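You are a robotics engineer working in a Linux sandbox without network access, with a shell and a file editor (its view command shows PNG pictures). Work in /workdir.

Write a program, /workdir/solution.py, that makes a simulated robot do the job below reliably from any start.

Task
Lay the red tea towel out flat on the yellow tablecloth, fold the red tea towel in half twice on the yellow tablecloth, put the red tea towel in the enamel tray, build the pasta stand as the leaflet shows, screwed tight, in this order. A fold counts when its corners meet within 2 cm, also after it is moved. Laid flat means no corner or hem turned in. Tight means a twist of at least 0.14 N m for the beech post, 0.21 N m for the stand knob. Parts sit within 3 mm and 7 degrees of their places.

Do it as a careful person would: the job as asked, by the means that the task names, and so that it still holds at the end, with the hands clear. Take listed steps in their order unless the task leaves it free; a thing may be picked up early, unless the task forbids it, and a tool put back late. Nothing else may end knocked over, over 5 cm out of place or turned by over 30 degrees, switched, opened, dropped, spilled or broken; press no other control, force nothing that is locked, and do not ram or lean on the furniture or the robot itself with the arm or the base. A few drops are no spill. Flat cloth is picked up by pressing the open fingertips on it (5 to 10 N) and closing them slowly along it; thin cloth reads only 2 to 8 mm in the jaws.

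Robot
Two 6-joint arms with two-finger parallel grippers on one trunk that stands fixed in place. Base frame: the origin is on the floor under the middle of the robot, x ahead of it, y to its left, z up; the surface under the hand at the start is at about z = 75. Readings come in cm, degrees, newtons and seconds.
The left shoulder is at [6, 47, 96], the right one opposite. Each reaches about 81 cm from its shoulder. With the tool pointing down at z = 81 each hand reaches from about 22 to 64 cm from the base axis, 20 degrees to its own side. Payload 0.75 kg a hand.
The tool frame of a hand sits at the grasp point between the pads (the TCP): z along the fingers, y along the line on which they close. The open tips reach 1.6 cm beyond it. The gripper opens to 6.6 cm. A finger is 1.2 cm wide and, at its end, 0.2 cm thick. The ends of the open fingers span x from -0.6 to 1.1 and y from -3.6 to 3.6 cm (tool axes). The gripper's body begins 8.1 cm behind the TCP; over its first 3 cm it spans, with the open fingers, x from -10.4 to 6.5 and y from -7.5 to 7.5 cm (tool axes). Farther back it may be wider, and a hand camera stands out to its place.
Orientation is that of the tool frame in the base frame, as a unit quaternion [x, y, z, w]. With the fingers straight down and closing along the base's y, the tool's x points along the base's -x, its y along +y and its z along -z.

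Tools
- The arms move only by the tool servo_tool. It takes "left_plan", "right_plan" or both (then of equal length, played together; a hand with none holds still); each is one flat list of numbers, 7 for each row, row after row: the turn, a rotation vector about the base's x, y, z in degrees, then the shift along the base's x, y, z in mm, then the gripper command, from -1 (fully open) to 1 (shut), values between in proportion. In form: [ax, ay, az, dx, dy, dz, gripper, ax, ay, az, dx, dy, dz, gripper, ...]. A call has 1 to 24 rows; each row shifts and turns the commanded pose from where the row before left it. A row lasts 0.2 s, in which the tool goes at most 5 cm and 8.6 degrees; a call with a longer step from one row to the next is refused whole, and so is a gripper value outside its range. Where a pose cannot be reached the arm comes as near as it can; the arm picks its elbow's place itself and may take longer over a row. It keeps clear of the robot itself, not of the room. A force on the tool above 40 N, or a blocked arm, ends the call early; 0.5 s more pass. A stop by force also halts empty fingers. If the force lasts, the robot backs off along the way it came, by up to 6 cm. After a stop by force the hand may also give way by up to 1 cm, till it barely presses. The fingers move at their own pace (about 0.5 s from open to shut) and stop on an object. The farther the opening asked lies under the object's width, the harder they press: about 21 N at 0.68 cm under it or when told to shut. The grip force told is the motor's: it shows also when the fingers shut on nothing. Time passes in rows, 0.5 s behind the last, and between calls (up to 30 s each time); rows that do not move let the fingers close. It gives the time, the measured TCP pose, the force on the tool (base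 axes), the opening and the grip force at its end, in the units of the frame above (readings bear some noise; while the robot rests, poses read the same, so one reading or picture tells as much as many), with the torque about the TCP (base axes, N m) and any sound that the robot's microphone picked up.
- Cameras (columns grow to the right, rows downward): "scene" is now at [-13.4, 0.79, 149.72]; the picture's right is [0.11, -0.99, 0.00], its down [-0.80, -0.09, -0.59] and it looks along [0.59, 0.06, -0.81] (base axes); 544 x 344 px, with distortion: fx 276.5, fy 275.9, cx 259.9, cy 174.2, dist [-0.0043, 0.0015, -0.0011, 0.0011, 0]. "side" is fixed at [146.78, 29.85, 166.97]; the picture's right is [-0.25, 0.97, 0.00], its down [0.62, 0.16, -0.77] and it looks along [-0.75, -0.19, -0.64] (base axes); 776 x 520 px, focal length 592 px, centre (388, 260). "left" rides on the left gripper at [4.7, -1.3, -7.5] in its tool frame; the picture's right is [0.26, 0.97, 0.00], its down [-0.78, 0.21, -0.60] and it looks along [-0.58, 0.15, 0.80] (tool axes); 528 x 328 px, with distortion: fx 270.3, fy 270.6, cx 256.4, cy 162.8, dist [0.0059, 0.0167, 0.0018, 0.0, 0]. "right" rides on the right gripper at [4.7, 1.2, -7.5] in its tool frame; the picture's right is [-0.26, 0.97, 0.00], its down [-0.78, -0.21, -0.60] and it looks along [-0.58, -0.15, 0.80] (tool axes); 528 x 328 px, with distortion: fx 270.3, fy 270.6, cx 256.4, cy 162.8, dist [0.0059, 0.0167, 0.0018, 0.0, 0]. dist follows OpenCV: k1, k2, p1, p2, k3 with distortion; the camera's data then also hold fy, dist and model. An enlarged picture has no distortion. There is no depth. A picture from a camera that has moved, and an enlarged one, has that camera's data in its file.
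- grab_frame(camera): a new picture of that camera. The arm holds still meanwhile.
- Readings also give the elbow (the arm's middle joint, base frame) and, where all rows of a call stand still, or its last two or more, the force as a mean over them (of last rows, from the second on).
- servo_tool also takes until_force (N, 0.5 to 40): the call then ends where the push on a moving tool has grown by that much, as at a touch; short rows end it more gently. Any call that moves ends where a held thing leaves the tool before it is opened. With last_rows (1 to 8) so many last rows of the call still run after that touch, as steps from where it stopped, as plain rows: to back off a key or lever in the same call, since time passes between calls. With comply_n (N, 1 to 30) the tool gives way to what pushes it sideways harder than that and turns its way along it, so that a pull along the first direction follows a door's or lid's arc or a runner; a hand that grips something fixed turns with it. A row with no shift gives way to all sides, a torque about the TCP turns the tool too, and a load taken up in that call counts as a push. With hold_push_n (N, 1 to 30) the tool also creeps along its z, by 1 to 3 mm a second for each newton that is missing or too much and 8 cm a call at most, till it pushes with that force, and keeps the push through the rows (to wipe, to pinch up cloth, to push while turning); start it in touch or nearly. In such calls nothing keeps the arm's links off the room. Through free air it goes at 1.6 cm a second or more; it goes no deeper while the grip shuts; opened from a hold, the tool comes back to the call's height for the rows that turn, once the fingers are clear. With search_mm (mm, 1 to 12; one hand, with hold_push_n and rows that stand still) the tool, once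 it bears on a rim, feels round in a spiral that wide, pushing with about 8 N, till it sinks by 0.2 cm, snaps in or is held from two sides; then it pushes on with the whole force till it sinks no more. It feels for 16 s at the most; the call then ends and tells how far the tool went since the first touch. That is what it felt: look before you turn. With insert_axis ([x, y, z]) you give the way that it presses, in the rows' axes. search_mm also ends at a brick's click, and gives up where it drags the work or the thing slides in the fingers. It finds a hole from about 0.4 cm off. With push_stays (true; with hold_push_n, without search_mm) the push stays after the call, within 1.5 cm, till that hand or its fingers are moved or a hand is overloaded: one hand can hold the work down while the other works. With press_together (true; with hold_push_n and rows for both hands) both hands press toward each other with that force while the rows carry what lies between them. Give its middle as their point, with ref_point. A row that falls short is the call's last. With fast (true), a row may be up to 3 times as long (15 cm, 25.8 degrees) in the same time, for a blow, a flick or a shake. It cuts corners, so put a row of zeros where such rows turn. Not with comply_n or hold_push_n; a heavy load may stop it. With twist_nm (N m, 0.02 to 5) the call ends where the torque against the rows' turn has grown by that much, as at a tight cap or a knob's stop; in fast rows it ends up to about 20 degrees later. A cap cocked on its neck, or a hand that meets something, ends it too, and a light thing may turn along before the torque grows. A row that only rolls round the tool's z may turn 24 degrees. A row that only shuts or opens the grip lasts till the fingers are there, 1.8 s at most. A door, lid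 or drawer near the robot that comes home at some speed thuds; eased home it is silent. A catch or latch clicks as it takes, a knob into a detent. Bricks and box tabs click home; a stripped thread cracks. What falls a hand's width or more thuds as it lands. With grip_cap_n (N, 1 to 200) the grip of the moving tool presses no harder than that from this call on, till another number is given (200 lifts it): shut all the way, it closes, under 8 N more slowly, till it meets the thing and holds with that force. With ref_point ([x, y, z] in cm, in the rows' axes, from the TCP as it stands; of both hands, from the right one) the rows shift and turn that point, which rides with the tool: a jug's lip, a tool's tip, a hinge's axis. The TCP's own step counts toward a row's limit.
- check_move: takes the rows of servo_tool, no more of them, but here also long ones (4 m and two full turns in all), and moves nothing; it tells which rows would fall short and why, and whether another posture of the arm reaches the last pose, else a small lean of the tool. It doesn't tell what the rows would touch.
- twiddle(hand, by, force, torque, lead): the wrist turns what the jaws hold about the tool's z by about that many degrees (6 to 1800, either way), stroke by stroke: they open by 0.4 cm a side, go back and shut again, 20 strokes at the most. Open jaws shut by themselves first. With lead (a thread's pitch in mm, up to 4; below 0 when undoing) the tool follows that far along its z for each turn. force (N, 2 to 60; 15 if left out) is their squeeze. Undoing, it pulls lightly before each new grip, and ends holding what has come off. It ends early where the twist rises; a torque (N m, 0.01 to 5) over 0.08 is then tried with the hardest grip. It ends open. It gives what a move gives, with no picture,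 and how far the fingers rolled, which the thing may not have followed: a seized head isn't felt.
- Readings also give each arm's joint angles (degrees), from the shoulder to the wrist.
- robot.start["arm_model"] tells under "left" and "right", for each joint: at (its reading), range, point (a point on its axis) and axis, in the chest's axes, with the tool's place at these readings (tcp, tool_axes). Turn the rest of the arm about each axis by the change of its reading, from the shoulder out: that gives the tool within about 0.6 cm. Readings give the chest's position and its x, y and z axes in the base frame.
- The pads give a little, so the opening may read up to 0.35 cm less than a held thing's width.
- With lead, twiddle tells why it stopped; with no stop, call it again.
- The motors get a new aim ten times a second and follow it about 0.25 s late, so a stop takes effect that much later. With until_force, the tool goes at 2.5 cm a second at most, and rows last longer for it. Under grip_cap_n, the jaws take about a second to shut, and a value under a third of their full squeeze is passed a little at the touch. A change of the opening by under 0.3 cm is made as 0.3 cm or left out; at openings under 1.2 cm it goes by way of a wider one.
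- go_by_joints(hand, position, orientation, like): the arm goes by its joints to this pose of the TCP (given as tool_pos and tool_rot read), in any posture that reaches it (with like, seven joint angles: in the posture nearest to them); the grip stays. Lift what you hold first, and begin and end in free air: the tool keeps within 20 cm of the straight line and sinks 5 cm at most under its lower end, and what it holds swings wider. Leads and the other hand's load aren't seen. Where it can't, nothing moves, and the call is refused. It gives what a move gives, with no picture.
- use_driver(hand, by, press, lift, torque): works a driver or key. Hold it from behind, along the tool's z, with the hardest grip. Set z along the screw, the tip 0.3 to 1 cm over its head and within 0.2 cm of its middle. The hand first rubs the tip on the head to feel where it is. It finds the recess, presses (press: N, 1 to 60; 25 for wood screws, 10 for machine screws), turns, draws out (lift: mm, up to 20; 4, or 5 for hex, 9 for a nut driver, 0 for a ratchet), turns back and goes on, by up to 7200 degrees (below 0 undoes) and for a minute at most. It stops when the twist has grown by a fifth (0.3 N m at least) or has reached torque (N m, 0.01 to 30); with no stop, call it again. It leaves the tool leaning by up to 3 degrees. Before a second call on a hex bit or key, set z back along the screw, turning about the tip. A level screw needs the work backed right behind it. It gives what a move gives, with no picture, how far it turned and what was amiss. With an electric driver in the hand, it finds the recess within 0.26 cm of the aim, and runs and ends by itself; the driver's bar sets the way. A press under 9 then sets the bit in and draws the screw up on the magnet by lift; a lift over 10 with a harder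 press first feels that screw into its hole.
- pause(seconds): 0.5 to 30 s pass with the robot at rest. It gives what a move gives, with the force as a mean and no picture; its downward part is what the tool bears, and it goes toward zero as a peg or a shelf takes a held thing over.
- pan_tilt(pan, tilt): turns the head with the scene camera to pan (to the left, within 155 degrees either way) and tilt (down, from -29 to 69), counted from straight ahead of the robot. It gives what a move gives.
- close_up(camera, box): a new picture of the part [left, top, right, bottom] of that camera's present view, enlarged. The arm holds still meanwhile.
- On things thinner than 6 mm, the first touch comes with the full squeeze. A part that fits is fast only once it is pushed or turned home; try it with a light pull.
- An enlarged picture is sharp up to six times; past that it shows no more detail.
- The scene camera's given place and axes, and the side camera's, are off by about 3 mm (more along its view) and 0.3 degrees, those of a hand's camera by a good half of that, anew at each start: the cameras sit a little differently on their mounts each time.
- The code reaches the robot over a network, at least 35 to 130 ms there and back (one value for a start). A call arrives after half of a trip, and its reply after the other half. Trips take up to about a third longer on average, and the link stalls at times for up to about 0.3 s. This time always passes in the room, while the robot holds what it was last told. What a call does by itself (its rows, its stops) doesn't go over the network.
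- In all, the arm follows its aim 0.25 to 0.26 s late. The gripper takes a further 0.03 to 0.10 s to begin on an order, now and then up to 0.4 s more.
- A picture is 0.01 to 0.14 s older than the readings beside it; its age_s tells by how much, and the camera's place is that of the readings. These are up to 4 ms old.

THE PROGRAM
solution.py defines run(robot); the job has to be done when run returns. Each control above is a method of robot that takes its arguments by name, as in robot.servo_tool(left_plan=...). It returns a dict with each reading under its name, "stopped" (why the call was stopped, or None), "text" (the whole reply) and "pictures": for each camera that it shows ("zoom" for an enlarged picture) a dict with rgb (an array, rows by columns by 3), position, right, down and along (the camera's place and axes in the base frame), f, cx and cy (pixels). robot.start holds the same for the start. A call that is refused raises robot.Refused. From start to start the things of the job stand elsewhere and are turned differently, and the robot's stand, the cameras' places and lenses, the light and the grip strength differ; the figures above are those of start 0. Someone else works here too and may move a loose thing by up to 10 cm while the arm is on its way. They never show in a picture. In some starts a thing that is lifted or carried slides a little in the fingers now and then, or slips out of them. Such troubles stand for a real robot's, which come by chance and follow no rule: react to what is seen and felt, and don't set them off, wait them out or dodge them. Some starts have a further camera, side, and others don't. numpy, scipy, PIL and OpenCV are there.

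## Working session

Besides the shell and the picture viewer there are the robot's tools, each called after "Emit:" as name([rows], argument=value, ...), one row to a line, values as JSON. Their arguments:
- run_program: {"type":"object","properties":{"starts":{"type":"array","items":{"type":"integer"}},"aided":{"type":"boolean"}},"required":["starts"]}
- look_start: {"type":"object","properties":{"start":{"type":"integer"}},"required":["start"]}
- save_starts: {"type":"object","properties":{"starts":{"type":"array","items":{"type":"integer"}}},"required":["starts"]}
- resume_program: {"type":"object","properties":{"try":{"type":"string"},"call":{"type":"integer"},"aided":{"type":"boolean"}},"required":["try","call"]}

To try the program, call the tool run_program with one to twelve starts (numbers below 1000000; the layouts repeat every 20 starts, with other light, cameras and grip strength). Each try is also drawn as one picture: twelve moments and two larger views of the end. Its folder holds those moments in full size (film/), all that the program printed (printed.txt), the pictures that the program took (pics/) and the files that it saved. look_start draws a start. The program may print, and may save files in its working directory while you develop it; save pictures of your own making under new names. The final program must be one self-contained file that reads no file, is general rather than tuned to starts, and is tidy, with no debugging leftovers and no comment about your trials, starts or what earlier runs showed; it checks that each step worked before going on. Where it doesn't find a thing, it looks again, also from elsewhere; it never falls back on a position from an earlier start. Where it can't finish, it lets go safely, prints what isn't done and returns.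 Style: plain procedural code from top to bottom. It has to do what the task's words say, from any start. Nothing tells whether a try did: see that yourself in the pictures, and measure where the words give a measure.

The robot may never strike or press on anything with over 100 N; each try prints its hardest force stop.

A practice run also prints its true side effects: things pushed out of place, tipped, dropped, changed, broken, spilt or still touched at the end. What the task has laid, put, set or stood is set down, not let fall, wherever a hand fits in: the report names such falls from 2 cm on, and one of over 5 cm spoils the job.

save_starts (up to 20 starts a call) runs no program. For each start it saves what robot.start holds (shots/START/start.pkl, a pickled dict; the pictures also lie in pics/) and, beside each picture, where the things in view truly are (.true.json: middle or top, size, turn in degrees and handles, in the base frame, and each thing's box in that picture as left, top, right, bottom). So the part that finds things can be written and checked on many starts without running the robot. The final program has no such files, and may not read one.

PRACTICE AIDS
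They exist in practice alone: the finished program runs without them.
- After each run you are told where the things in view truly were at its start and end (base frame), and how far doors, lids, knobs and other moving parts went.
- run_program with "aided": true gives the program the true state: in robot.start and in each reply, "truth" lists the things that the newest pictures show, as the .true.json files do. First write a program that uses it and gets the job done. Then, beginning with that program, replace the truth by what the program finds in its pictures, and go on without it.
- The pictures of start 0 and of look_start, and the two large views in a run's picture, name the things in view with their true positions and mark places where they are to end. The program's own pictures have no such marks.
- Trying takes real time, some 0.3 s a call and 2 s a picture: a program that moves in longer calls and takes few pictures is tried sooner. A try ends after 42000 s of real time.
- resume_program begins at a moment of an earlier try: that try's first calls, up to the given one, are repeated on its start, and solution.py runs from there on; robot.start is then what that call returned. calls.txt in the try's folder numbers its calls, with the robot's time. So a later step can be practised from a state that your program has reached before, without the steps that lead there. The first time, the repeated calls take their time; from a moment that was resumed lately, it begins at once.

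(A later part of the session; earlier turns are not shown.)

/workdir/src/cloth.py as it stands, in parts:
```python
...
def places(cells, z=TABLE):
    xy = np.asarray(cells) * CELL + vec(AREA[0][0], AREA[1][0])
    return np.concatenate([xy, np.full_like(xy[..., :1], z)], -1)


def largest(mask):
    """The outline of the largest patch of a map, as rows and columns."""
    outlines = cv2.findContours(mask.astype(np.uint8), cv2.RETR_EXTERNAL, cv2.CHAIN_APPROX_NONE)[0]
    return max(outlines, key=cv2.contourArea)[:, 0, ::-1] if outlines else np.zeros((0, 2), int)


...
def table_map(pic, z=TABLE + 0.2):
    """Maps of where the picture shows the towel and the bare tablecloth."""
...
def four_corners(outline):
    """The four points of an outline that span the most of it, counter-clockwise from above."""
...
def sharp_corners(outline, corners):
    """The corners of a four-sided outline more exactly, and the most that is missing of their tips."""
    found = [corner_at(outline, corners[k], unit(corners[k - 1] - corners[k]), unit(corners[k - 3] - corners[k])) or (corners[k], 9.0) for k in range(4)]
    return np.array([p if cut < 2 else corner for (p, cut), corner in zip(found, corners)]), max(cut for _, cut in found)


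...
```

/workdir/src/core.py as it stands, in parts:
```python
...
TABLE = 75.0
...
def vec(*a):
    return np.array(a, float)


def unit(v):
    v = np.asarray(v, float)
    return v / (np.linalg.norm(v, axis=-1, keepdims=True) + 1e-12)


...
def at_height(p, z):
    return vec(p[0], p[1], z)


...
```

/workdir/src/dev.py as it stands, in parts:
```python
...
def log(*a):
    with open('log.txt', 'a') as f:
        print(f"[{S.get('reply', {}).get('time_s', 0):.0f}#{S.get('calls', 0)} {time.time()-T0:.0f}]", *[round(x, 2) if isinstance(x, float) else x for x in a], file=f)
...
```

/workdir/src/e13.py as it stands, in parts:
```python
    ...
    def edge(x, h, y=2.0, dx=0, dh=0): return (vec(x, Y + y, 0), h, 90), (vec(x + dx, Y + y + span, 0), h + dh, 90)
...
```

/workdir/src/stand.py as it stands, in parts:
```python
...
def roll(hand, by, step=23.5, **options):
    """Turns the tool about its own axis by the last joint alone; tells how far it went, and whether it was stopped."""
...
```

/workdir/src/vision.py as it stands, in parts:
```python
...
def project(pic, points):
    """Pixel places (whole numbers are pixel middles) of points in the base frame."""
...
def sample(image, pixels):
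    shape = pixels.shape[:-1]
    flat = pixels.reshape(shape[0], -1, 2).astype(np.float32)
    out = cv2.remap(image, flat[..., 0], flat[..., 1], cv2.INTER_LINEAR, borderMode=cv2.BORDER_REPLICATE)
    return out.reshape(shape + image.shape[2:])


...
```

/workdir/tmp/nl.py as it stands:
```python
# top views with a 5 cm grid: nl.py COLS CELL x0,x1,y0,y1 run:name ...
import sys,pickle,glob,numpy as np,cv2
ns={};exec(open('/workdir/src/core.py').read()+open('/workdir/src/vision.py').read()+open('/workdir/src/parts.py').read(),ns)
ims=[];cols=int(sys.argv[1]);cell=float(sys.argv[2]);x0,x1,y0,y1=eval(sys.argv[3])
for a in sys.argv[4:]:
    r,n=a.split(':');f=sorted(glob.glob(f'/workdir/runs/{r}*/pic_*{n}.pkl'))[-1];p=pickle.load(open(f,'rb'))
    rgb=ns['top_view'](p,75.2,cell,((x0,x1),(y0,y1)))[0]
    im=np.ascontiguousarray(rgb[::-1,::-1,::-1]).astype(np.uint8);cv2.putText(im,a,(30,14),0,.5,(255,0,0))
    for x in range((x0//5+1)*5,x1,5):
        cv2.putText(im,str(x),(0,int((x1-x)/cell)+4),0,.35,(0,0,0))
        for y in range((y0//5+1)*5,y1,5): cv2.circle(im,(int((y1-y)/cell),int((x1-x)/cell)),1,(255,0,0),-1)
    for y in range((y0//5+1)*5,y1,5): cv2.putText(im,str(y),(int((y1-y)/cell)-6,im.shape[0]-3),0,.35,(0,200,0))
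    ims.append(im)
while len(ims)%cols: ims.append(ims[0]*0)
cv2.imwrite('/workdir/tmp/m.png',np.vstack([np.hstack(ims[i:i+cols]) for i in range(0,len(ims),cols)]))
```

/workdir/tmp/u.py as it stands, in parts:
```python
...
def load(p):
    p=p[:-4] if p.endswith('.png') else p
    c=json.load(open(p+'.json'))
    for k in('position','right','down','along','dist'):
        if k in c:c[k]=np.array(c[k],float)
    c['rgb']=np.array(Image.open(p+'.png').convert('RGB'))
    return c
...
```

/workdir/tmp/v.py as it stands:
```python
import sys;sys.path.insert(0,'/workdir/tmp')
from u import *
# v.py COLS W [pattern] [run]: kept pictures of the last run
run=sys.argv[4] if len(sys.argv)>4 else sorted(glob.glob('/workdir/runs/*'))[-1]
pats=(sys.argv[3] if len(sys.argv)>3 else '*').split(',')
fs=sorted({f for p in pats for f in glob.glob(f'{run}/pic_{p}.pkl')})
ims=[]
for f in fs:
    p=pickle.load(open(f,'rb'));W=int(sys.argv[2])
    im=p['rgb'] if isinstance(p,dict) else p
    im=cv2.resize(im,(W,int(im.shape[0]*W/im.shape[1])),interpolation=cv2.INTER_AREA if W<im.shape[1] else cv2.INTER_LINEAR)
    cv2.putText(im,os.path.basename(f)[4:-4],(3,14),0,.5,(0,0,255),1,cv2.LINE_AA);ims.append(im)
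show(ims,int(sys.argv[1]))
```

View /workdir/tmp/m.png

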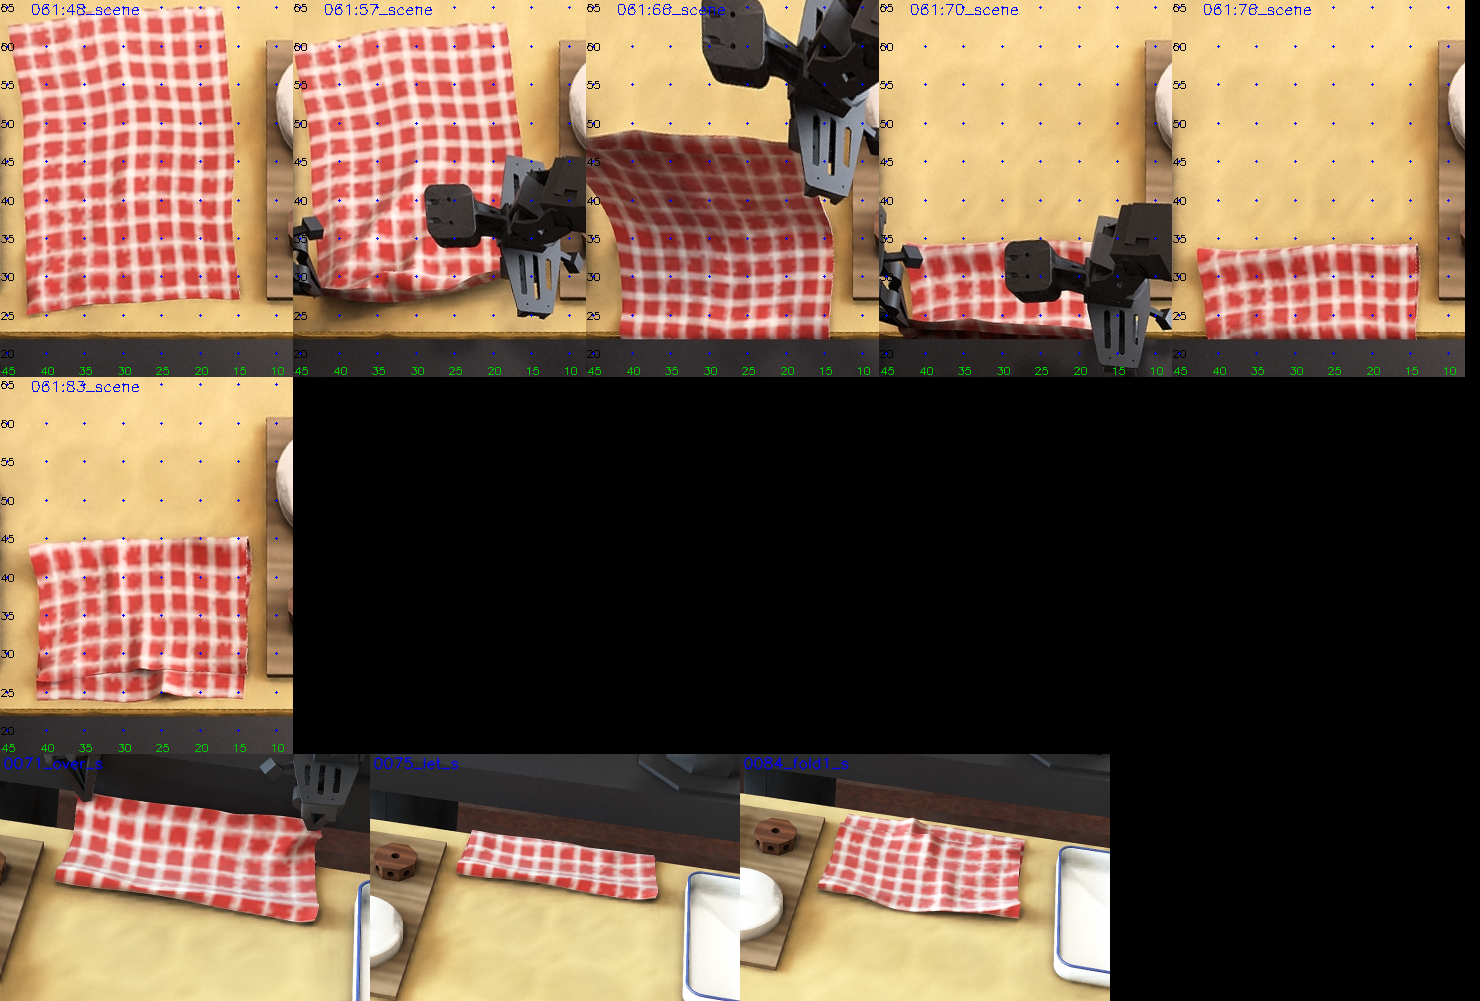

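```bash
cd /workdir; cat src/cloth.py src/vision.py; cat tmp/tv.sh; ls runs/061_start0
```

```text
# ---------------------------------------------------------------- seeing the towel

AREA, CELL = ((16, 80), (-2, 70)), 0.2
TOWEL = (37.7, 27.7)
TRAY, RIM = (24.6, 19.1), 2.9


def disc(radius):
    n = 2 * int(round(radius / CELL)) + 1
    return cv2.getStructuringElement(cv2.MORPH_ELLIPSE, (n, n))


def cells(points):
    """Rows and columns in a map of the area."""
    return (np.asarray(points)[..., :2] - vec(AREA[0][0], AREA[1][0])) / CELL


def places(cells, z=TABLE):
    xy = np.asarray(cells) * CELL + vec(AREA[0][0], AREA[1][0])
    return np.concatenate([xy, np.full_like(xy[..., :1], z)], -1)


def largest(mask):
    """The outline of the largest patch of a map, as rows and columns."""
    outlines = cv2.findContours(mask.astype(np.uint8), cv2.RETR_EXTERNAL, cv2.CHAIN_APPROX_NONE)[0]
    return max(outlines, key=cv2.contourArea)[:, 0, ::-1] if outlines else np.zeros((0, 2), int)


def filled(outline, like):
    return cv2.fillPoly(np.zeros(like.shape[:2], np.uint8), [np.round(outline[:, ::-1]).astype(np.int32)], 1) > 0


def tints(rgb, shown):
    """How much redder, bluer and lighter than the tablecloth each place is."""
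    r, g, b = np.log(cv2.GaussianBlur(rgb.astype(np.float32) + 6, (0, 0), 0.7)).transpose(2, 0, 1)
    yellow = shown & (r - g < 0.35) & (g - b > 0.2) & (r > 4.7)
    return [c - np.median(c[yellow if yellow.any() else shown]) for c in (r - g, b - g, r)]


def table_map(pic, z=TABLE + 0.2):
    """Maps of where the picture shows the towel and the bare tablecloth."""
    rgb, _, shown = top_view(pic, z, CELL, AREA)
    redder, bluer, lighter = tints(rgb, shown)
    red = shown & (redder > 0.3) & (bluer > 0.12) & (lighter > -1.1)
    checks = largest(cv2.morphologyEx(red.astype(np.uint8), cv2.MORPH_CLOSE, disc(1.3)))
    towel = np.zeros_like(red)
    if len(checks) > 40:
        core = filled(checks, red)
        near = cv2.dilate(core.astype(np.uint8), disc(1.0)) > 0
        usual = np.median(bluer[core])
        pale = (bluer > 0.55 * usual) & (bluer < usual + 0.09) & (lighter > -0.33)
        towel = filled(largest(cv2.morphologyEx((core | near & pale).astype(np.uint8), cv2.MORPH_OPEN, disc(0.2))), red)
    bare = shown & (abs(redder) < 0.2) & (bluer < 0.13 + 0.25 * np.minimum(lighter, 0))
    return dict(towel=towel, bare=bare, shown=shown, rgb=rgb, tints=(redder, bluer, lighter))


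def four_corners(outline):
    """The four points of an outline that span the most of it, counter-clockwise from above."""
    hull = outline[ConvexHull(outline).vertices].astype(float)
    gap = hull[None] - hull[:, None]
    side = gap[:, :, None, 0] * gap[:, None, :, 1] - gap[:, :, None, 1] * gap[:, None, :, 0]
    a, c = np.unravel_index(np.argmax(side.max(2) - side.min(2)), side.shape[:2])
    return hull[[a, side[a, c].argmin(), c, side[a, c].argmax()]]


def corner_at(outline, guess, a, b):
    """The corner near guess whose edges leave it along a and b, and how much of its tip is missing; or None."""
    near = outline[np.linalg.norm(outline - guess, axis=1) < 10]
    if len(near) < 30:
        return None
    tip, sides = near[np.argmin(near @ (a + b))], []
    for along, inward in ((a, b), (b, a)):
        far, off = (outline - tip) @ along, (outline - tip) @ inward
        on = (far > 3) & (far < 8) & (abs(off) < 3)
        if on.sum() < 12:
            return None
        slope, first = np.polyfit(far[on], off[on], 1)
        sides.append((tip + first * inward, along + slope * inward))
    (p, u), (q, v) = sides
    corner = p + u * np.linalg.lstsq(np.c_[u, -v], q - p, rcond=None)[0][0]
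    return corner, np.linalg.norm(near - corner, axis=1).min()


def sharp_corners(outline, corners):
    """The corners of a four-sided outline more exactly, and the most that is missing of their tips."""
    found = [corner_at(outline, corners[k], unit(corners[k - 1] - corners[k]), unit(corners[k - 3] - corners[k])) or (corners[k], 9.0) for k in range(4)]
    return np.array([p if cut < 2 else corner for (p, cut), corner in zip(found, corners)]), max(cut for _, cut in found)


def free_area(m):
    """Where the table begins along x, and where the board with the stand's parts ends along y."""
    _, bluer, lighter = m["tints"]
    seen = m["shown"] & ~(cv2.dilate(m["towel"].astype(np.uint8), disc(1.0)) > 0)
    found = []
    for axis, tint, box in ((0, lighter, ((17, 8), (30, 60))), (1, lighter / 3 - bluer, ((30, -1), (56, 20)))):
        (top, left), (bottom, right) = cells(box).astype(int)
        steps = np.ma.masked_array(cv2.Sobel(cv2.GaussianBlur(tint, (0, 0), 1.5), -1, axis, 1 - axis), ~seen)[top:bottom, left:right]
        found.append(box[0][axis] + CELL * np.argmax(steps.filled(0).mean(1 - axis)) + 0.3)
    return found


def tray_in(pic):
    """The middle of the tray and the way its length points, from its blue rim; or None."""
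    m = table_map(pic, TABLE + RIM)
    redder, bluer, lighter = m["tints"]
    white = (m["shown"] & (bluer > 0.2) & (redder < 0.02) & (lighter > -0.45) & ~m["towel"]).astype(np.uint8)
    outline = largest(cv2.morphologyEx(white, cv2.MORPH_OPEN, disc(1.5)))
    if len(outline) < 200:
        return None
    dish = filled(outline[ConvexHull(outline).vertices], white)
    blue = np.clip(bluer - redder - np.median((bluer - redder)[dish]), 0, 0.2)
    box = cv2.boxPoints(cv2.minAreaRect(outline.astype(np.float32)))
    way = bearing(max(box[1] - box[0], box[2] - box[1], key=norm))
    best = at_height(places(box.mean(0)), TABLE), wrap(way, 180)
    for step in (0.5, 0.15):
        line = np.arange(-6, 7) * step
        tries = [(best[0] + vec(x, y, 0), best[1] + 2 * a) for x in line for y in line for a in line[::2]]
        scores = sample(cv2.GaussianBlur(blue, (0, 0), 0.8 * step / CELL), cells([border(*t, TRAY, 2) for t in tries])[..., ::-1]).mean(1)
        best = tries[np.argmax(scores)]
    return best if scores.max() > 0.03 else None


def rectangle(middle, yaw, size):
    """Corners counter-clockwise from the near right one."""
    return middle + np.array([a * size[0] * heading(yaw) + b * size[1] * heading(yaw + 90) for a, b in ((-1, -1), (1, -1), (1, 1), (-1, 1))]) / 2


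def border(middle, yaw, size, gap=0.0):
    """Points along the sides of a rectangle, but not within gap of its corners."""
    corners = rectangle(middle, yaw, size)
    ends = [(a + gap * unit(b - a), b - gap * unit(b - a)) for a, b in zip(corners, np.roll(corners, -1, 0))]
    return np.vstack([np.linspace(a, b, 14) for a, b in ends])


# ---------------------------------------------------------------- pictures

def prepared(picture):
    pic = dict(picture)
    pic["eye"] = np.array(pic["position"], float)
    pic["axes"] = Rotation.from_matrix(np.array([pic["right"], pic["down"], pic["along"]], float).T).as_matrix()
    pic["size"] = vec(*pic["rgb"].shape[1::-1])
    return pic


def project(pic, points):
    """Pixel places (whole numbers are pixel middles) of points in the base frame."""
    c = (np.asarray(points, float) - pic["eye"]) @ pic["axes"]
    depth = np.maximum(c[..., 2], 0.5)
    x, y = c[..., 0] / depth, c[..., 1] / depth
    if pic.get("dist") is not None:
        k1, k2, p1, p2, k3 = pic["dist"]
        r2 = np.minimum(x * x + y * y, 4)
        s = 1 + r2 * (k1 + r2 * (k2 + r2 * k3))
        x, y = x * s + 2 * p1 * x * y + p2 * (r2 + 2 * x * x), y * s + p1 * (r2 + 2 * y * y) + 2 * p2 * x * y
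    return np.stack([pic["cx"] - 0.5 + pic["f"] * x, pic["cy"] - 0.5 + pic.get("fy", pic["f"]) * y], -1)


def rays(pic, pixels):
    pixels = np.asarray(pixels, float)
    K = np.array([[pic["f"], 0, pic["cx"] - 0.5], [0, pic.get("fy", pic["f"]), pic["cy"] - 0.5], [0, 0, 1]])
    dist = np.array(pic["dist"], float) if pic.get("dist") is not None else None
    xy = cv2.undistortPoints(pixels.reshape(-1, 1, 2), K, dist).reshape(pixels.shape)
    return unit(np.concatenate([xy, np.ones_like(xy[..., :1])], -1) @ pic["axes"].T)


def on_level(pic, pixels, z):
    """Where the lines of sight through pixels meet the height z."""
    d = rays(pic, pixels)
    return pic["eye"] + d * ((z - pic["eye"][2]) / d[..., 2:])


def sample(image, pixels):
    shape = pixels.shape[:-1]
    flat = pixels.reshape(shape[0], -1, 2).astype(np.float32)
    out = cv2.remap(image, flat[..., 0], flat[..., 1], cv2.INTER_LINEAR, borderMode=cv2.BORDER_REPLICATE)
    return out.reshape(shape + image.shape[2:])


def inside(pic, pixels, margin=0):
    return ((pixels >= margin) & (pixels <= pic["size"] - 1 - margin)).all(-1)


# ---------------------------------------------------------------- shapes and their edges

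def across(axis):
    """Two unit vectors at right angles to axis and to each other."""
    u = unit(np.cross(axis, np.eye(3)[np.argmin(abs(axis))]))
    return u, np.cross(axis, u)


def drum(a, b, radius, rims=(1, 1), sides=True):
    """A cylinder from a to b; rims tells which of its ends show as edges."""
    a, b = np.array(a, float), np.array(b, float)
    axis = unit(b - a)
    u, v = across(axis)
    angles = np.arange(16) * np.pi / 8
    normals = np.vstack([np.outer(np.cos(angles), u) + np.outer(np.sin(angles), v), axis, -axis])
    offsets = normals @ a + np.r_[np.full(16, radius * 0.97), norm(b - a), 0]
    return dict(circles=[(c, axis, radius) for c, shown in zip((a, b), rims) if shown],
                tubes=[(a, b, radius)] if sides else [], hull=(normals, offsets))


def ring(centre, axis, radius):
    return dict(circles=[(np.array(centre, float), np.array(axis, float), radius)])


def octagon(radius, low, high):
    """An upright eight-sided block; radius goes to the middle of its faces."""
    corners = np.array([heading(22.5 + 45 * k) for k in range(8)]) * radius / np.cos(np.pi / 8)
    lines = [(corners[k] + z * UP, corners[k - 1] + z * UP) for k in range(8) for z in (low, high)]
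    lines += [(c + low * UP, c + high * UP) for c in corners]
    normals = np.array([heading(45 * k) for k in range(8)] + [UP, -UP])
    return dict(lines=lines, hull=(normals, np.r_[np.full(8, radius), high, -low]))


def block(corners):
    """The convex body round the corners; it only hides things."""
    faces = np.unique(ConvexHull(corners).equations.round(6), axis=0)
    return dict(hull=(faces[:, :3], -faces[:, 3]))


def placed(shapes, p, R):
    """The shapes turned by R and shifted by p."""
    out = []
    for s in shapes:
        t = dict(circles=[(R @ c + p, R @ n, r) for c, n, r in s.get("circles", ())],
                 tubes=[(R @ a + p, R @ b + p, r) for a, b, r in s.get("tubes", ())],
                 lines=[(R @ a + p, R @ b + p) for a, b in s.get("lines", ())])
        if "hull" in s:
            normals = s["hull"][0] @ R.T
            t["hull"] = normals, s["hull"][1] + normals @ p
        out.append(t)
    return out


def hidden(points, eye, shapes):
    """Which points have one of the shapes between them and the eye."""
    out = np.zeros(len(points), bool)
    for s in shapes:
        if "hull" in s:
            normals, offsets = s["hull"]
            room = offsets - 0.015 - points @ normals.T
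            speed = (eye - points) @ normals.T
            t = room / np.where(abs(speed) < 1e-9, 1e-9, speed)
            enter = np.where(speed < 0, t, 0).max(1).clip(0)
            leave = np.where(speed >= 0, t, 1).min(1).clip(None, 1)
            out |= enter < leave
    return out


def edges(pic, shapes, covers=(), spacing=5):
    """Points on the visible edges of shapes, their pixels, and the edges' normals in the picture."""
    eye, points, ways = pic["eye"], [np.zeros((0, 3))], [np.zeros((0, 3))]

    def count(length, at):
        return int(np.clip(length * pic["f"] / max(norm(at - eye), 3) / spacing, 4, 120))

    for s in shapes:
        lines = list(s.get("lines", ()))
        for a, b, r in s.get("tubes", ()):
            axis = unit(b - a)
            toward = eye - a - axis * ((eye - a) @ axis)
            c = min(r / (norm(toward) + 1e-9), 1)
            for side in (-1, 1):
                offset = r * (c * unit(toward) + side * np.sqrt(1 - c * c) * np.cross(axis, unit(toward)))
                lines.append((a + offset, b + offset))
        for a, b in lines:
            n = count(norm(b - a), (a + b) / 2)
            points.append(a + np.outer((np.arange(n) + 0.5) / n, b - a))
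            ways.append(np.tile(unit(b - a), (n, 1)))
        for c, axis, r in s.get("circles", ()):
            u, v = across(axis)
            angles = np.linspace(0, 2 * np.pi, max(16, count(6.3 * r, c)), endpoint=False)
            points.append(c + r * (np.outer(np.cos(angles), u) + np.outer(np.sin(angles), v)))
            ways.append(np.outer(-np.sin(angles), u) + np.outer(np.cos(angles), v))
    points, ways = np.vstack(points), np.vstack(ways)
    pixels = project(pic, points)
    keep = inside(pic, pixels, 3) & ~hidden(points, eye, [*shapes, *covers, *pic.get("covers", ())])
    points, ways, pixels = points[keep], ways[keep], pixels[keep]
    along = unit(project(pic, points + 0.01 * ways) - pixels)
    return points, pixels, along[:, ::-1] * (1, -1)


def slopes(pic, blur=1.2):
    """The picture's colour gradients, in a scale that weighs dark and bright parts alike."""
    if ("slopes", blur) not in pic:
        rgb = np.sqrt(pic["rgb"].astype(np.float32) + 8)
        grey = rgb.mean(-1)
        layers = cv2.GaussianBlur(np.dstack([grey, 1.5 * (rgb[..., 0] - rgb[..., 1]), 1.2 * (rgb[..., 1] - rgb[..., 2])]), (0, 0), blur)
        pic["slopes", blur] = [cv2.Sobel(layers, cv2.CV_32F, *d, scale=blur / 8) for d in ((1, 0), (0, 1))]
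    return pic["slopes", blur]


def edge_strength(pic, pixels, normals, blur=1.2):
    """How clearly an edge with the given normal runs through each pixel, from 0 to 1."""
    gx, gy = (sample(g, pixels) for g in slopes(pic, blur))
    nx, ny = normals[..., :1], normals[..., 1:]
    through = np.linalg.norm(gx * nx + gy * ny, axis=-1)
    aside = np.linalg.norm(gy * nx - gx * ny, axis=-1)
    strength = np.maximum(through - 1.2 * aside, 0)
    return strength / (strength + 0.22), through


def best_shift(pic, pixels, normals, reach):
    """The shift of up to reach pixels that lays most of the given edge points on edges."""
    step = max(1.5, reach / 14)
    blur = max(1.2, round(step * 0.7))
    line = np.arange(-reach, reach + 0.1, step)
    shifts = np.stack(np.meshgrid(line, line), -1).reshape(-1, 2)
    every = slice(None, None, len(pixels) // 200 + 1)
    score = edge_strength(pic, shifts[:, None] + pixels[every], normals[None, every], blur)[0].mean(1)
    return shifts[np.argmax(score * (1 - 0.1 * (shifts ** 2).sum(1) / reach ** 2))], step


def fit(pics, shapes, p, R, loose, reach, covers=(), frame=LEVEL):
    """Moves the shapes from the pose p, R onto the edges in the pictures.

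    loose gives how far off the pose may be along (cm) and about (degrees) the axes of frame, and
    reach how far to search (cm). Returns the pose, the share of the outline that was found, and how
    firmly the edges hold each of the six ways to move.
    """
    loose = np.array(loose, float) + 1e-4
    p0, R0, x = np.array(p, float), R, np.zeros(6)
    reaches = [reach * pic["f"] / norm(p0 - pic["eye"]) for pic in pics]
    share, widths = 0.0, None
    for turn in range(10):
        p, R = p0 + frame @ x[:3], rot(frame @ x[3:]) @ R0
        now = placed(shapes, p, R)
        rows, gaps, weights, found = [], [], [], []
        for k, pic in enumerate(pics):
            points, pixels, normals = edges(pic, now, covers)
            if len(points) < 8:
                continue
            moves = [np.tile(a, (len(points), 1)) for a in frame.T] + [np.radians(np.cross(a, points - p)) for a in frame.T]
            rows.append(np.stack([((project(pic, points + 0.01 * m) - pixels) * normals).sum(1) * 100 for m in moves], 1))
            if turn == 0:
                shift, step = best_shift(pic, pixels, normals, max(reaches[k], 3))
                widths = max(widths or 0, 3 * step, min(reaches[k] / 3, 14))
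                gaps.append(normals @ shift)
                weights.append(np.ones(len(points)))
                continue
            width = max(widths * 0.7 ** (turn - 1), 2.0)
            offsets = np.arange(-np.ceil(2 * width), np.ceil(2 * width) + 0.1, 0.5)
            strength, slope = edge_strength(pic, pixels[:, None] + offsets[:, None] * normals[:, None], normals[:, None])
            peak = (slope >= np.roll(slope, 1, 1)) & (slope >= np.roll(slope, -1, 1))
            peak[:, [0, -1]] = False
            best = np.argmax(peak * strength * np.exp(-0.5 * (offsets / width) ** 2), 1)
            each = np.arange(len(points))
            a, b, c = (slope[each, np.clip(best + d, 0, len(offsets) - 1)] for d in (-1, 0, 1))
            gap = offsets[best] + 0.25 * np.clip((a - c) / (a - 2 * b + c - 1e-9), -1, 1)
            weight = (peak * strength)[each, best]
            gaps.append(gap)
            weights.append(weight ** 2 / (1 + (2 * gap / width) ** 2))
            found.append((weight > 0.25) & (abs(gap) < 2))
        if not rows:
            return p0, R0, 0.0, np.zeros((6, 6))
        A, gaps, weights = np.vstack(rows), np.concatenate(gaps), np.concatenate(weights) * 0.5
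        prior, firmness = 1 / loose ** 2, A.T @ (A * weights[:, None])
        x += np.linalg.solve(firmness + np.diag(prior), A.T @ (weights * gaps) - prior * x)
        share = float(np.concatenate(found).mean()) if found else 0.0
    return p0 + frame @ x[:3], rot(frame @ x[3:]) @ R0, share, firmness


# ---------------------------------------------------------------- the hands as the cameras see them

def finger_edges(opening):
    lines = []
    for side in (-1, 1):
        near, far, root, outer, back = (vec(x, side * (opening / 2 + y), z) for x, y, z in (
            (0.84, 0, 1.6), (-0.13, 0, 1.6), (-1.76, 0.45, -3), (0.84, 0.17, 1.6), (1.41, 1.4, -1.2)))
        lines += [(near + 0.15 * (far - near), far + 0.15 * (near - far)),
                  (far + 0.06 * (root - far), root), (outer + 0.06 * (back - outer), back)]
    return [dict(lines=lines)]


def finger_bodies(opening):
    bodies = []
    for side in (-1, 1):
        for corners in ([(0.95, -0.08, 1.72), (-0.25, -0.08, 1.72), (0.95, 0.3, 1.72), (-0.25, 0.3, 1.72), (2.2, 0.1, -3),
                         (1.9, 2.4, -3), (-1.9, 0.35, -3), (-1.9, 2.4, -3), (-3.0, 0.6, -6.2), (-3.0, 3, -6.2), (0, 0.6, -6.2)],
                        [(x, y, z) for y in (0.45, 2.6) for x, z in ((1.6, -2.5), (2.6, -3.8), (2.9, -4.6), (2.7, -5.6), (1.6, -7), (-1, -7))]):
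            bodies.append(block([(x, side * (opening / 2 + y), z) for x, y, z in corners]))
    return bodies


def box_corners(xs, ys, zs):
    return [(x, y, z) for x in xs for y in ys for z in zs]


def hand_bodies(hand):
    """What of a hand and its forearm may hide things from another camera."""
    p, R = pose(hand)
    elbow = vec(*S["reply"][hand + "_elbow"])
    bodies = finger_bodies(S["opening"][hand]) + [
        block(box_corners((-3, 3), (-7.7, 7.7), (-10, -7))), block(box_corners((-3.5, 3.5), (-3.5, 3.5), (-23, -9))),
        block(box_corners((-10.8, -3), (-2.6, 2.6), (-14, -7.5))), block(box_corners((3, 6.6), (-2.6, 2.6), (-10, -6.8)))]
    arm = [drum(p - 20 * R[:, 2], elbow, 4, (0, 0), False), drum(elbow, shoulder(hand), 4, (0, 0), False)]
    return placed(bodies, p, R) + arm


def mount_cameras(start):
    """Where each hand camera sits on its tool: as it is told, and as it is, judged by the fingers that it shows."""
    for hand in HANDS:
        pic = prepared(start["pictures"][hand])
        p, R, _ = forward(hand, S["q"][hand])
        told = R.T @ (pic["eye"] - p), R.T @ pic["axes"]
        S["mount"][hand] = dict(told=told, eye=told[0], axes=told[1], tries=[])
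        S["lens"][hand] = pic
    S["lens"]["scene"] = prepared(start["pictures"]["scene"])


def check_mount(hand, pic):
    """Corrects the camera's place on the tool by where the open fingers lie in its picture."""
    mount = S["mount"][hand]
    view = dict(pic, eye=mount["told"][0], axes=mount["axes"], covers=())
    off, _, share, _ = fit([view], finger_edges(S["opening"][hand]), ORIGIN, LEVEL, (0.3, 0.3, 0.3, 0, 0, 0), 0.7)
    if share > 0.75:
        mount["tries"].append(mount["told"][0] - off)
        mount["eye"] = np.median(mount["tries"], 0)


def aimed(camera, picture):
    """A picture with its camera where that really is, and with the hands that may hide things in it."""
    pic = prepared(picture)
    if camera == "scene":
        pic["covers"] = hand_bodies("left") + hand_bodies("right")
        return pic
    mount = S["mount"][camera]
    R = pic["axes"] @ mount["told"][1].T
    pic["q"] = inverse(camera, pic["eye"] - R @ mount["told"][0], R, S["q"][camera], forward)[0]
    pic["hand"], pic["opening"], pic["others"] = camera, S["opening"][camera], hand_bodies(other(camera))
    return mounted(pic)


def mounted(pic):
    """Sets a hand camera's picture where the arm model puts that camera."""
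    mount, (p, R, _) = S["mount"][pic["hand"]], actual(pic["hand"], pic["q"])
    pic["eye"], pic["axes"] = p + R @ mount["eye"], R @ mount["axes"]
    pic["covers"] = placed(finger_bodies(pic["opening"]), p, R) + pic["others"]
    return pic


def other(hand):
    return HANDS[1 - HANDS.index(hand)]


def whole_view(camera):
    """The camera's whole view as it stands now, without taking a picture."""
    if camera == "scene":
        return S["lens"]["scene"]
    p, R = pose(camera)
    return dict(S["lens"][camera], eye=p + R @ S["mount"][camera]["eye"], axes=R @ S["mount"][camera]["axes"])


def look(camera, points=None, margin=1.0):
    """A new picture; with points, enlarged to show them and margin cm round them."""
    if points is not None:
        view, points = whole_view(camera), np.atleast_2d(points)
        pixels = project(view, points)
        room = margin * view["f"] / norm(points.mean(0) - view["eye"])
        low, high = np.maximum(pixels.min(0) - room, 0), np.minimum(pixels.max(0) + room, view["size"])
        share = max(((high - low) / view["size"]).max(), 1 / 6)
        if share < 0.85:
            size = share * view["size"]
            corner = np.clip((low + high - size) / 2, 0, view["size"] - size)
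            box = [int(v) for v in np.r_[corner, corner + size].round()]
            return aimed(camera, call("close_up", camera=camera, box=box)["pictures"]["zoom"])
    return aimed(camera, call("grab_frame", camera=camera)["pictures"][camera])


def point_head(pan, tilt):
    call("pan_tilt", pan=pan, tilt=tilt)
    S["lens"]["scene"] = prepared(call("grab_frame", camera="scene")["pictures"]["scene"])


def viewpoint(hand, target, yaw, lean, distance, slant=22):
    """The tool pose from which the hand camera has target at that distance, clear of the fingers."""
    R = tool(yaw, lean)
    eye = S["mount"][hand]["eye"]
    way = unit(vec(-np.tan(np.radians(slant)), -eye[1] / 9, 1))
    return target - R @ (eye + distance * way), R


def park(*hands, height=TABLE + 20):
    """Takes hands up and out of the scene camera's way."""
    sides = {hand: np.sign(shoulder(hand)[1]) for hand in hands or HANDS}
    travel({hand: (shoulder(hand) + vec(25, 8 * side, 9), tool(15 * side)) for hand, side in sides.items()}, height)
#!/bin/sh
# tv.sh COLS CELL AREA: top views of all scene pictures of the last run -> tmp/m.png; side pictures -> tmp/m1.png
cd /workdir; r=$(ls -d runs/* | tail -1); n=$(basename $r | cut -c1-3)
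python3 tmp/v.py ${4:-3} ${5:-500} '*_s' 2>/dev/null && cp tmp/m.png tmp/m1.png
python3 tmp/nl.py ${1:-3} ${2:-0.09} ${3:-17,66,8,52} $(ls $r | grep _scene | sed -e "s/pic_0*/$n:/" -e 's/.pkl//')
python3 - <<'E2'
import cv2,numpy as np,glob
if glob.glob(sorted(glob.glob('/workdir/runs/*'))[-1]+'/*_s.pkl'):
    a,b=cv2.imread('/workdir/tmp/m.png'),cv2.imread('/workdir/tmp/m1.png');W=max(a.shape[1],b.shape[1])
    cv2.imwrite('/workdir/tmp/m.png',np.vstack([np.pad(i,((0,0),(0,W-i.shape[1]),(0,0))) for i in (a,b)]))
E2
calls.txt
cp_fold1.pkl
cp_half.pkl
cp_hang.pkl
film
film.png
log.txt
moves.pkl
pic_0048_scene.pkl
pic_0057_scene.pkl
pic_0066_scene.pkl
pic_0070_scene.pkl
pic_0071_over_s.pkl
pic_0075_let_s.pkl
pic_0076_scene.pkl
pic_0083_scene.pkl
pic_0084_fold1_s.pkl
pics
printed.txt
solution.py
```

```bash
cd /workdir && cat tmp/nl.py | head -30; cat >> src/cloth.py <<'EOF'


def stripes(pic, start, along, inward, length):
    """The towel's pattern at each mm of that length, in a band beside its edge."""
    grid = at_height(start, TABLE + 0.2) + np.arange(0, length, 0.1)[:, None, None] * along + np.arange(1.5, 7, 0.2)[:, None] * inward
    r, g, _ = np.log(sample(pic["rgb"].astype(np.float32) + 6, project(pic, grid))).mean(1).T
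    return g - r


def place_in(pattern, piece, guess):
    """Where, near guess, a piece of the pattern begins."""
    match = cv2.matchTemplate(pattern, piece, cv2.TM_CCOEFF_NORMED).ravel()
    spots = 0.1 * np.arange(len(match))
    return spots[np.argmax(match - 0.1 * (spots - guess) ** 2)]
EOF
cat > tmp/st.py <<'EOF'
import pickle,sys,numpy as np
src=''.join(open(f'/workdir/src/{p}.py').read() for p in ['core','vision','parts','cloth'])
exec(src)
np.set_printoptions(precision=2,suppress=True,linewidth=200)
L=lambda n:pickle.load(open(f'/workdir/runs/061_start0/pic_{n:04d}_scene.pkl','rb'))
a,b=L(48),L(66)
o=largest(table_map(a)['towel']);c=places(four_corners(o));c=np.roll(c,-np.argmin(c[:,0]+c[:,1]),0);c,_=sharp_corners(places(o),c)
print(c)
for far,near,oth,y,s in((1,0,2,14.2,1),(2,3,1,41.9,-1)):
    ref=stripes(a,c[far],unit(c[near]-c[far]),unit(c[oth]-c[far]),37)
    pk=[i/10 for i in range(5,len(ref)-5) if ref[i]==ref[max(i-10,0):i+10].max()]
    print('peaks',pk)
    for x0,ln in((22.8,5),(22.8,7),(24,6),(22.8,9)):
        pc=stripes(b,vec(x0,y,0),vec(1,0,0),vec(0,s,0),ln)
        m=cv2.matchTemplate(ref,pc,cv2.TM_CCOEFF_NORMED).ravel()
        print(x0,ln,'d',place_in(ref,pc,7.5+x0-22)-(x0-22),[(round(i/10-(x0-22),1),round(float(m[i]),2)) for i in range(20,150) if m[i]==m[i-10:i+10].max()])
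EOF
python3 tmp/st.py
```

```text
# top views with a 5 cm grid: nl.py COLS CELL x0,x1,y0,y1 run:name ...
import sys,pickle,glob,numpy as np,cv2
ns={};exec(open('/workdir/src/core.py').read()+open('/workdir/src/vision.py').read()+open('/workdir/src/parts.py').read(),ns)
ims=[];cols=int(sys.argv[1]);cell=float(sys.argv[2]);x0,x1,y0,y1=eval(sys.argv[3])
for a in sys.argv[4:]:
    r,n=a.split(':');f=sorted(glob.glob(f'/workdir/runs/{r}*/pic_*{n}.pkl'))[-1];p=pickle.load(open(f,'rb'))
    rgb=ns['top_view'](p,75.2,cell,((x0,x1),(y0,y1)))[0]
    im=np.ascontiguousarray(rgb[::-1,::-1,::-1]).astype(np.uint8);cv2.putText(im,a,(30,14),0,.5,(255,0,0))
    for x in range((x0//5+1)*5,x1,5):
        cv2.putText(im,str(x),(0,int((x1-x)/cell)+4),0,.35,(0,0,0))
        for y in range((y0//5+1)*5,y1,5): cv2.circle(im,(int((y1-y)/cell),int((x1-x)/cell)),1,(255,0,0),-1)
    for y in range((y0//5+1)*5,y1,5): cv2.putText(im,str(y),(int((y1-y)/cell)-6,im.shape[0]-3),0,.35,(0,200,0))
    ims.append(im)
while len(ims)%cols: ims.append(ims[0]*0)
cv2.imwrite('/workdir/tmp/m.png',np.vstack([np.hstack(ims[i:i+cols]) for i in range(0,len(ims),cols)]))
[[27.57 15.01 75.  ]
 [64.95 17.03 75.  ]
 [62.23 44.91 75.  ]
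 [25.2  42.15 75.  ]]
peaks [3.2, 6.2, 9.3, 12.3, 15.3, 18.3, 21.3, 24.2, 27.2, 30.3, 33.2, 36.0]
22.8 5 d 7.199999999999999 [(4.2, 0.98), (7.2, 0.99), (10.2, 0.99), (13.1, 0.98)]
22.8 7 d 7.199999999999999 [(1.2, 0.96), (4.2, 0.97), (7.2, 0.98), (10.2, 0.98), (13.2, 0.97)]
24 6 d 7.200000000000001 [(1.2, 0.98), (4.2, 0.98), (7.2, 0.98), (10.2, 0.99)]
22.8 9 d 7.199999999999999 [(1.2, 0.96), (4.2, 0.97), (7.2, 0.98), (10.2, 0.98), (13.2, 0.97)]
peaks [3.0, 6.0, 9.0, 11.8, 14.8, 17.8, 20.7, 23.7, 26.7, 29.7, 32.5, 35.5]
22.8 5 d 6.5 [(3.6, 0.99), (6.5, 0.99), (9.3, 0.99), (12.3, 0.98)]
22.8 7 d 6.5 [(3.6, 0.99), (6.5, 0.99), (9.3, 0.99), (12.3, 0.98)]
24 6 d 6.5 [(0.7, 0.98), (3.6, 0.99), (6.5, 0.99), (9.3, 0.98), (12.3, 0.98)]
22.8 9 d 6.5 [(3.6, 0.99), (6.5, 0.99), (9.4, 0.98), (12.3, 0.97)]
```

```bash
cd /workdir && python3 tmp/nl.py 3 0.065 20,50,11,45 061:70_scene 061:76_scene 061:83_scene && cp tmp/m.png tmp/m2.png && python3 tmp/v.py 3 520 '*_s' && python3 -c "
import cv2,numpy as np
a,b=cv2.imread('tmp/m2.png'),cv2.imread('tmp/m.png');W=max(a.shape[1],b.shape[1])
cv2.imwrite('tmp/m.png',np.vstack([np.pad(i,((0,0),(0,W-i.shape[1]),(0,0))) for i in (a,b)]))"
```

```text
(no output)
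```

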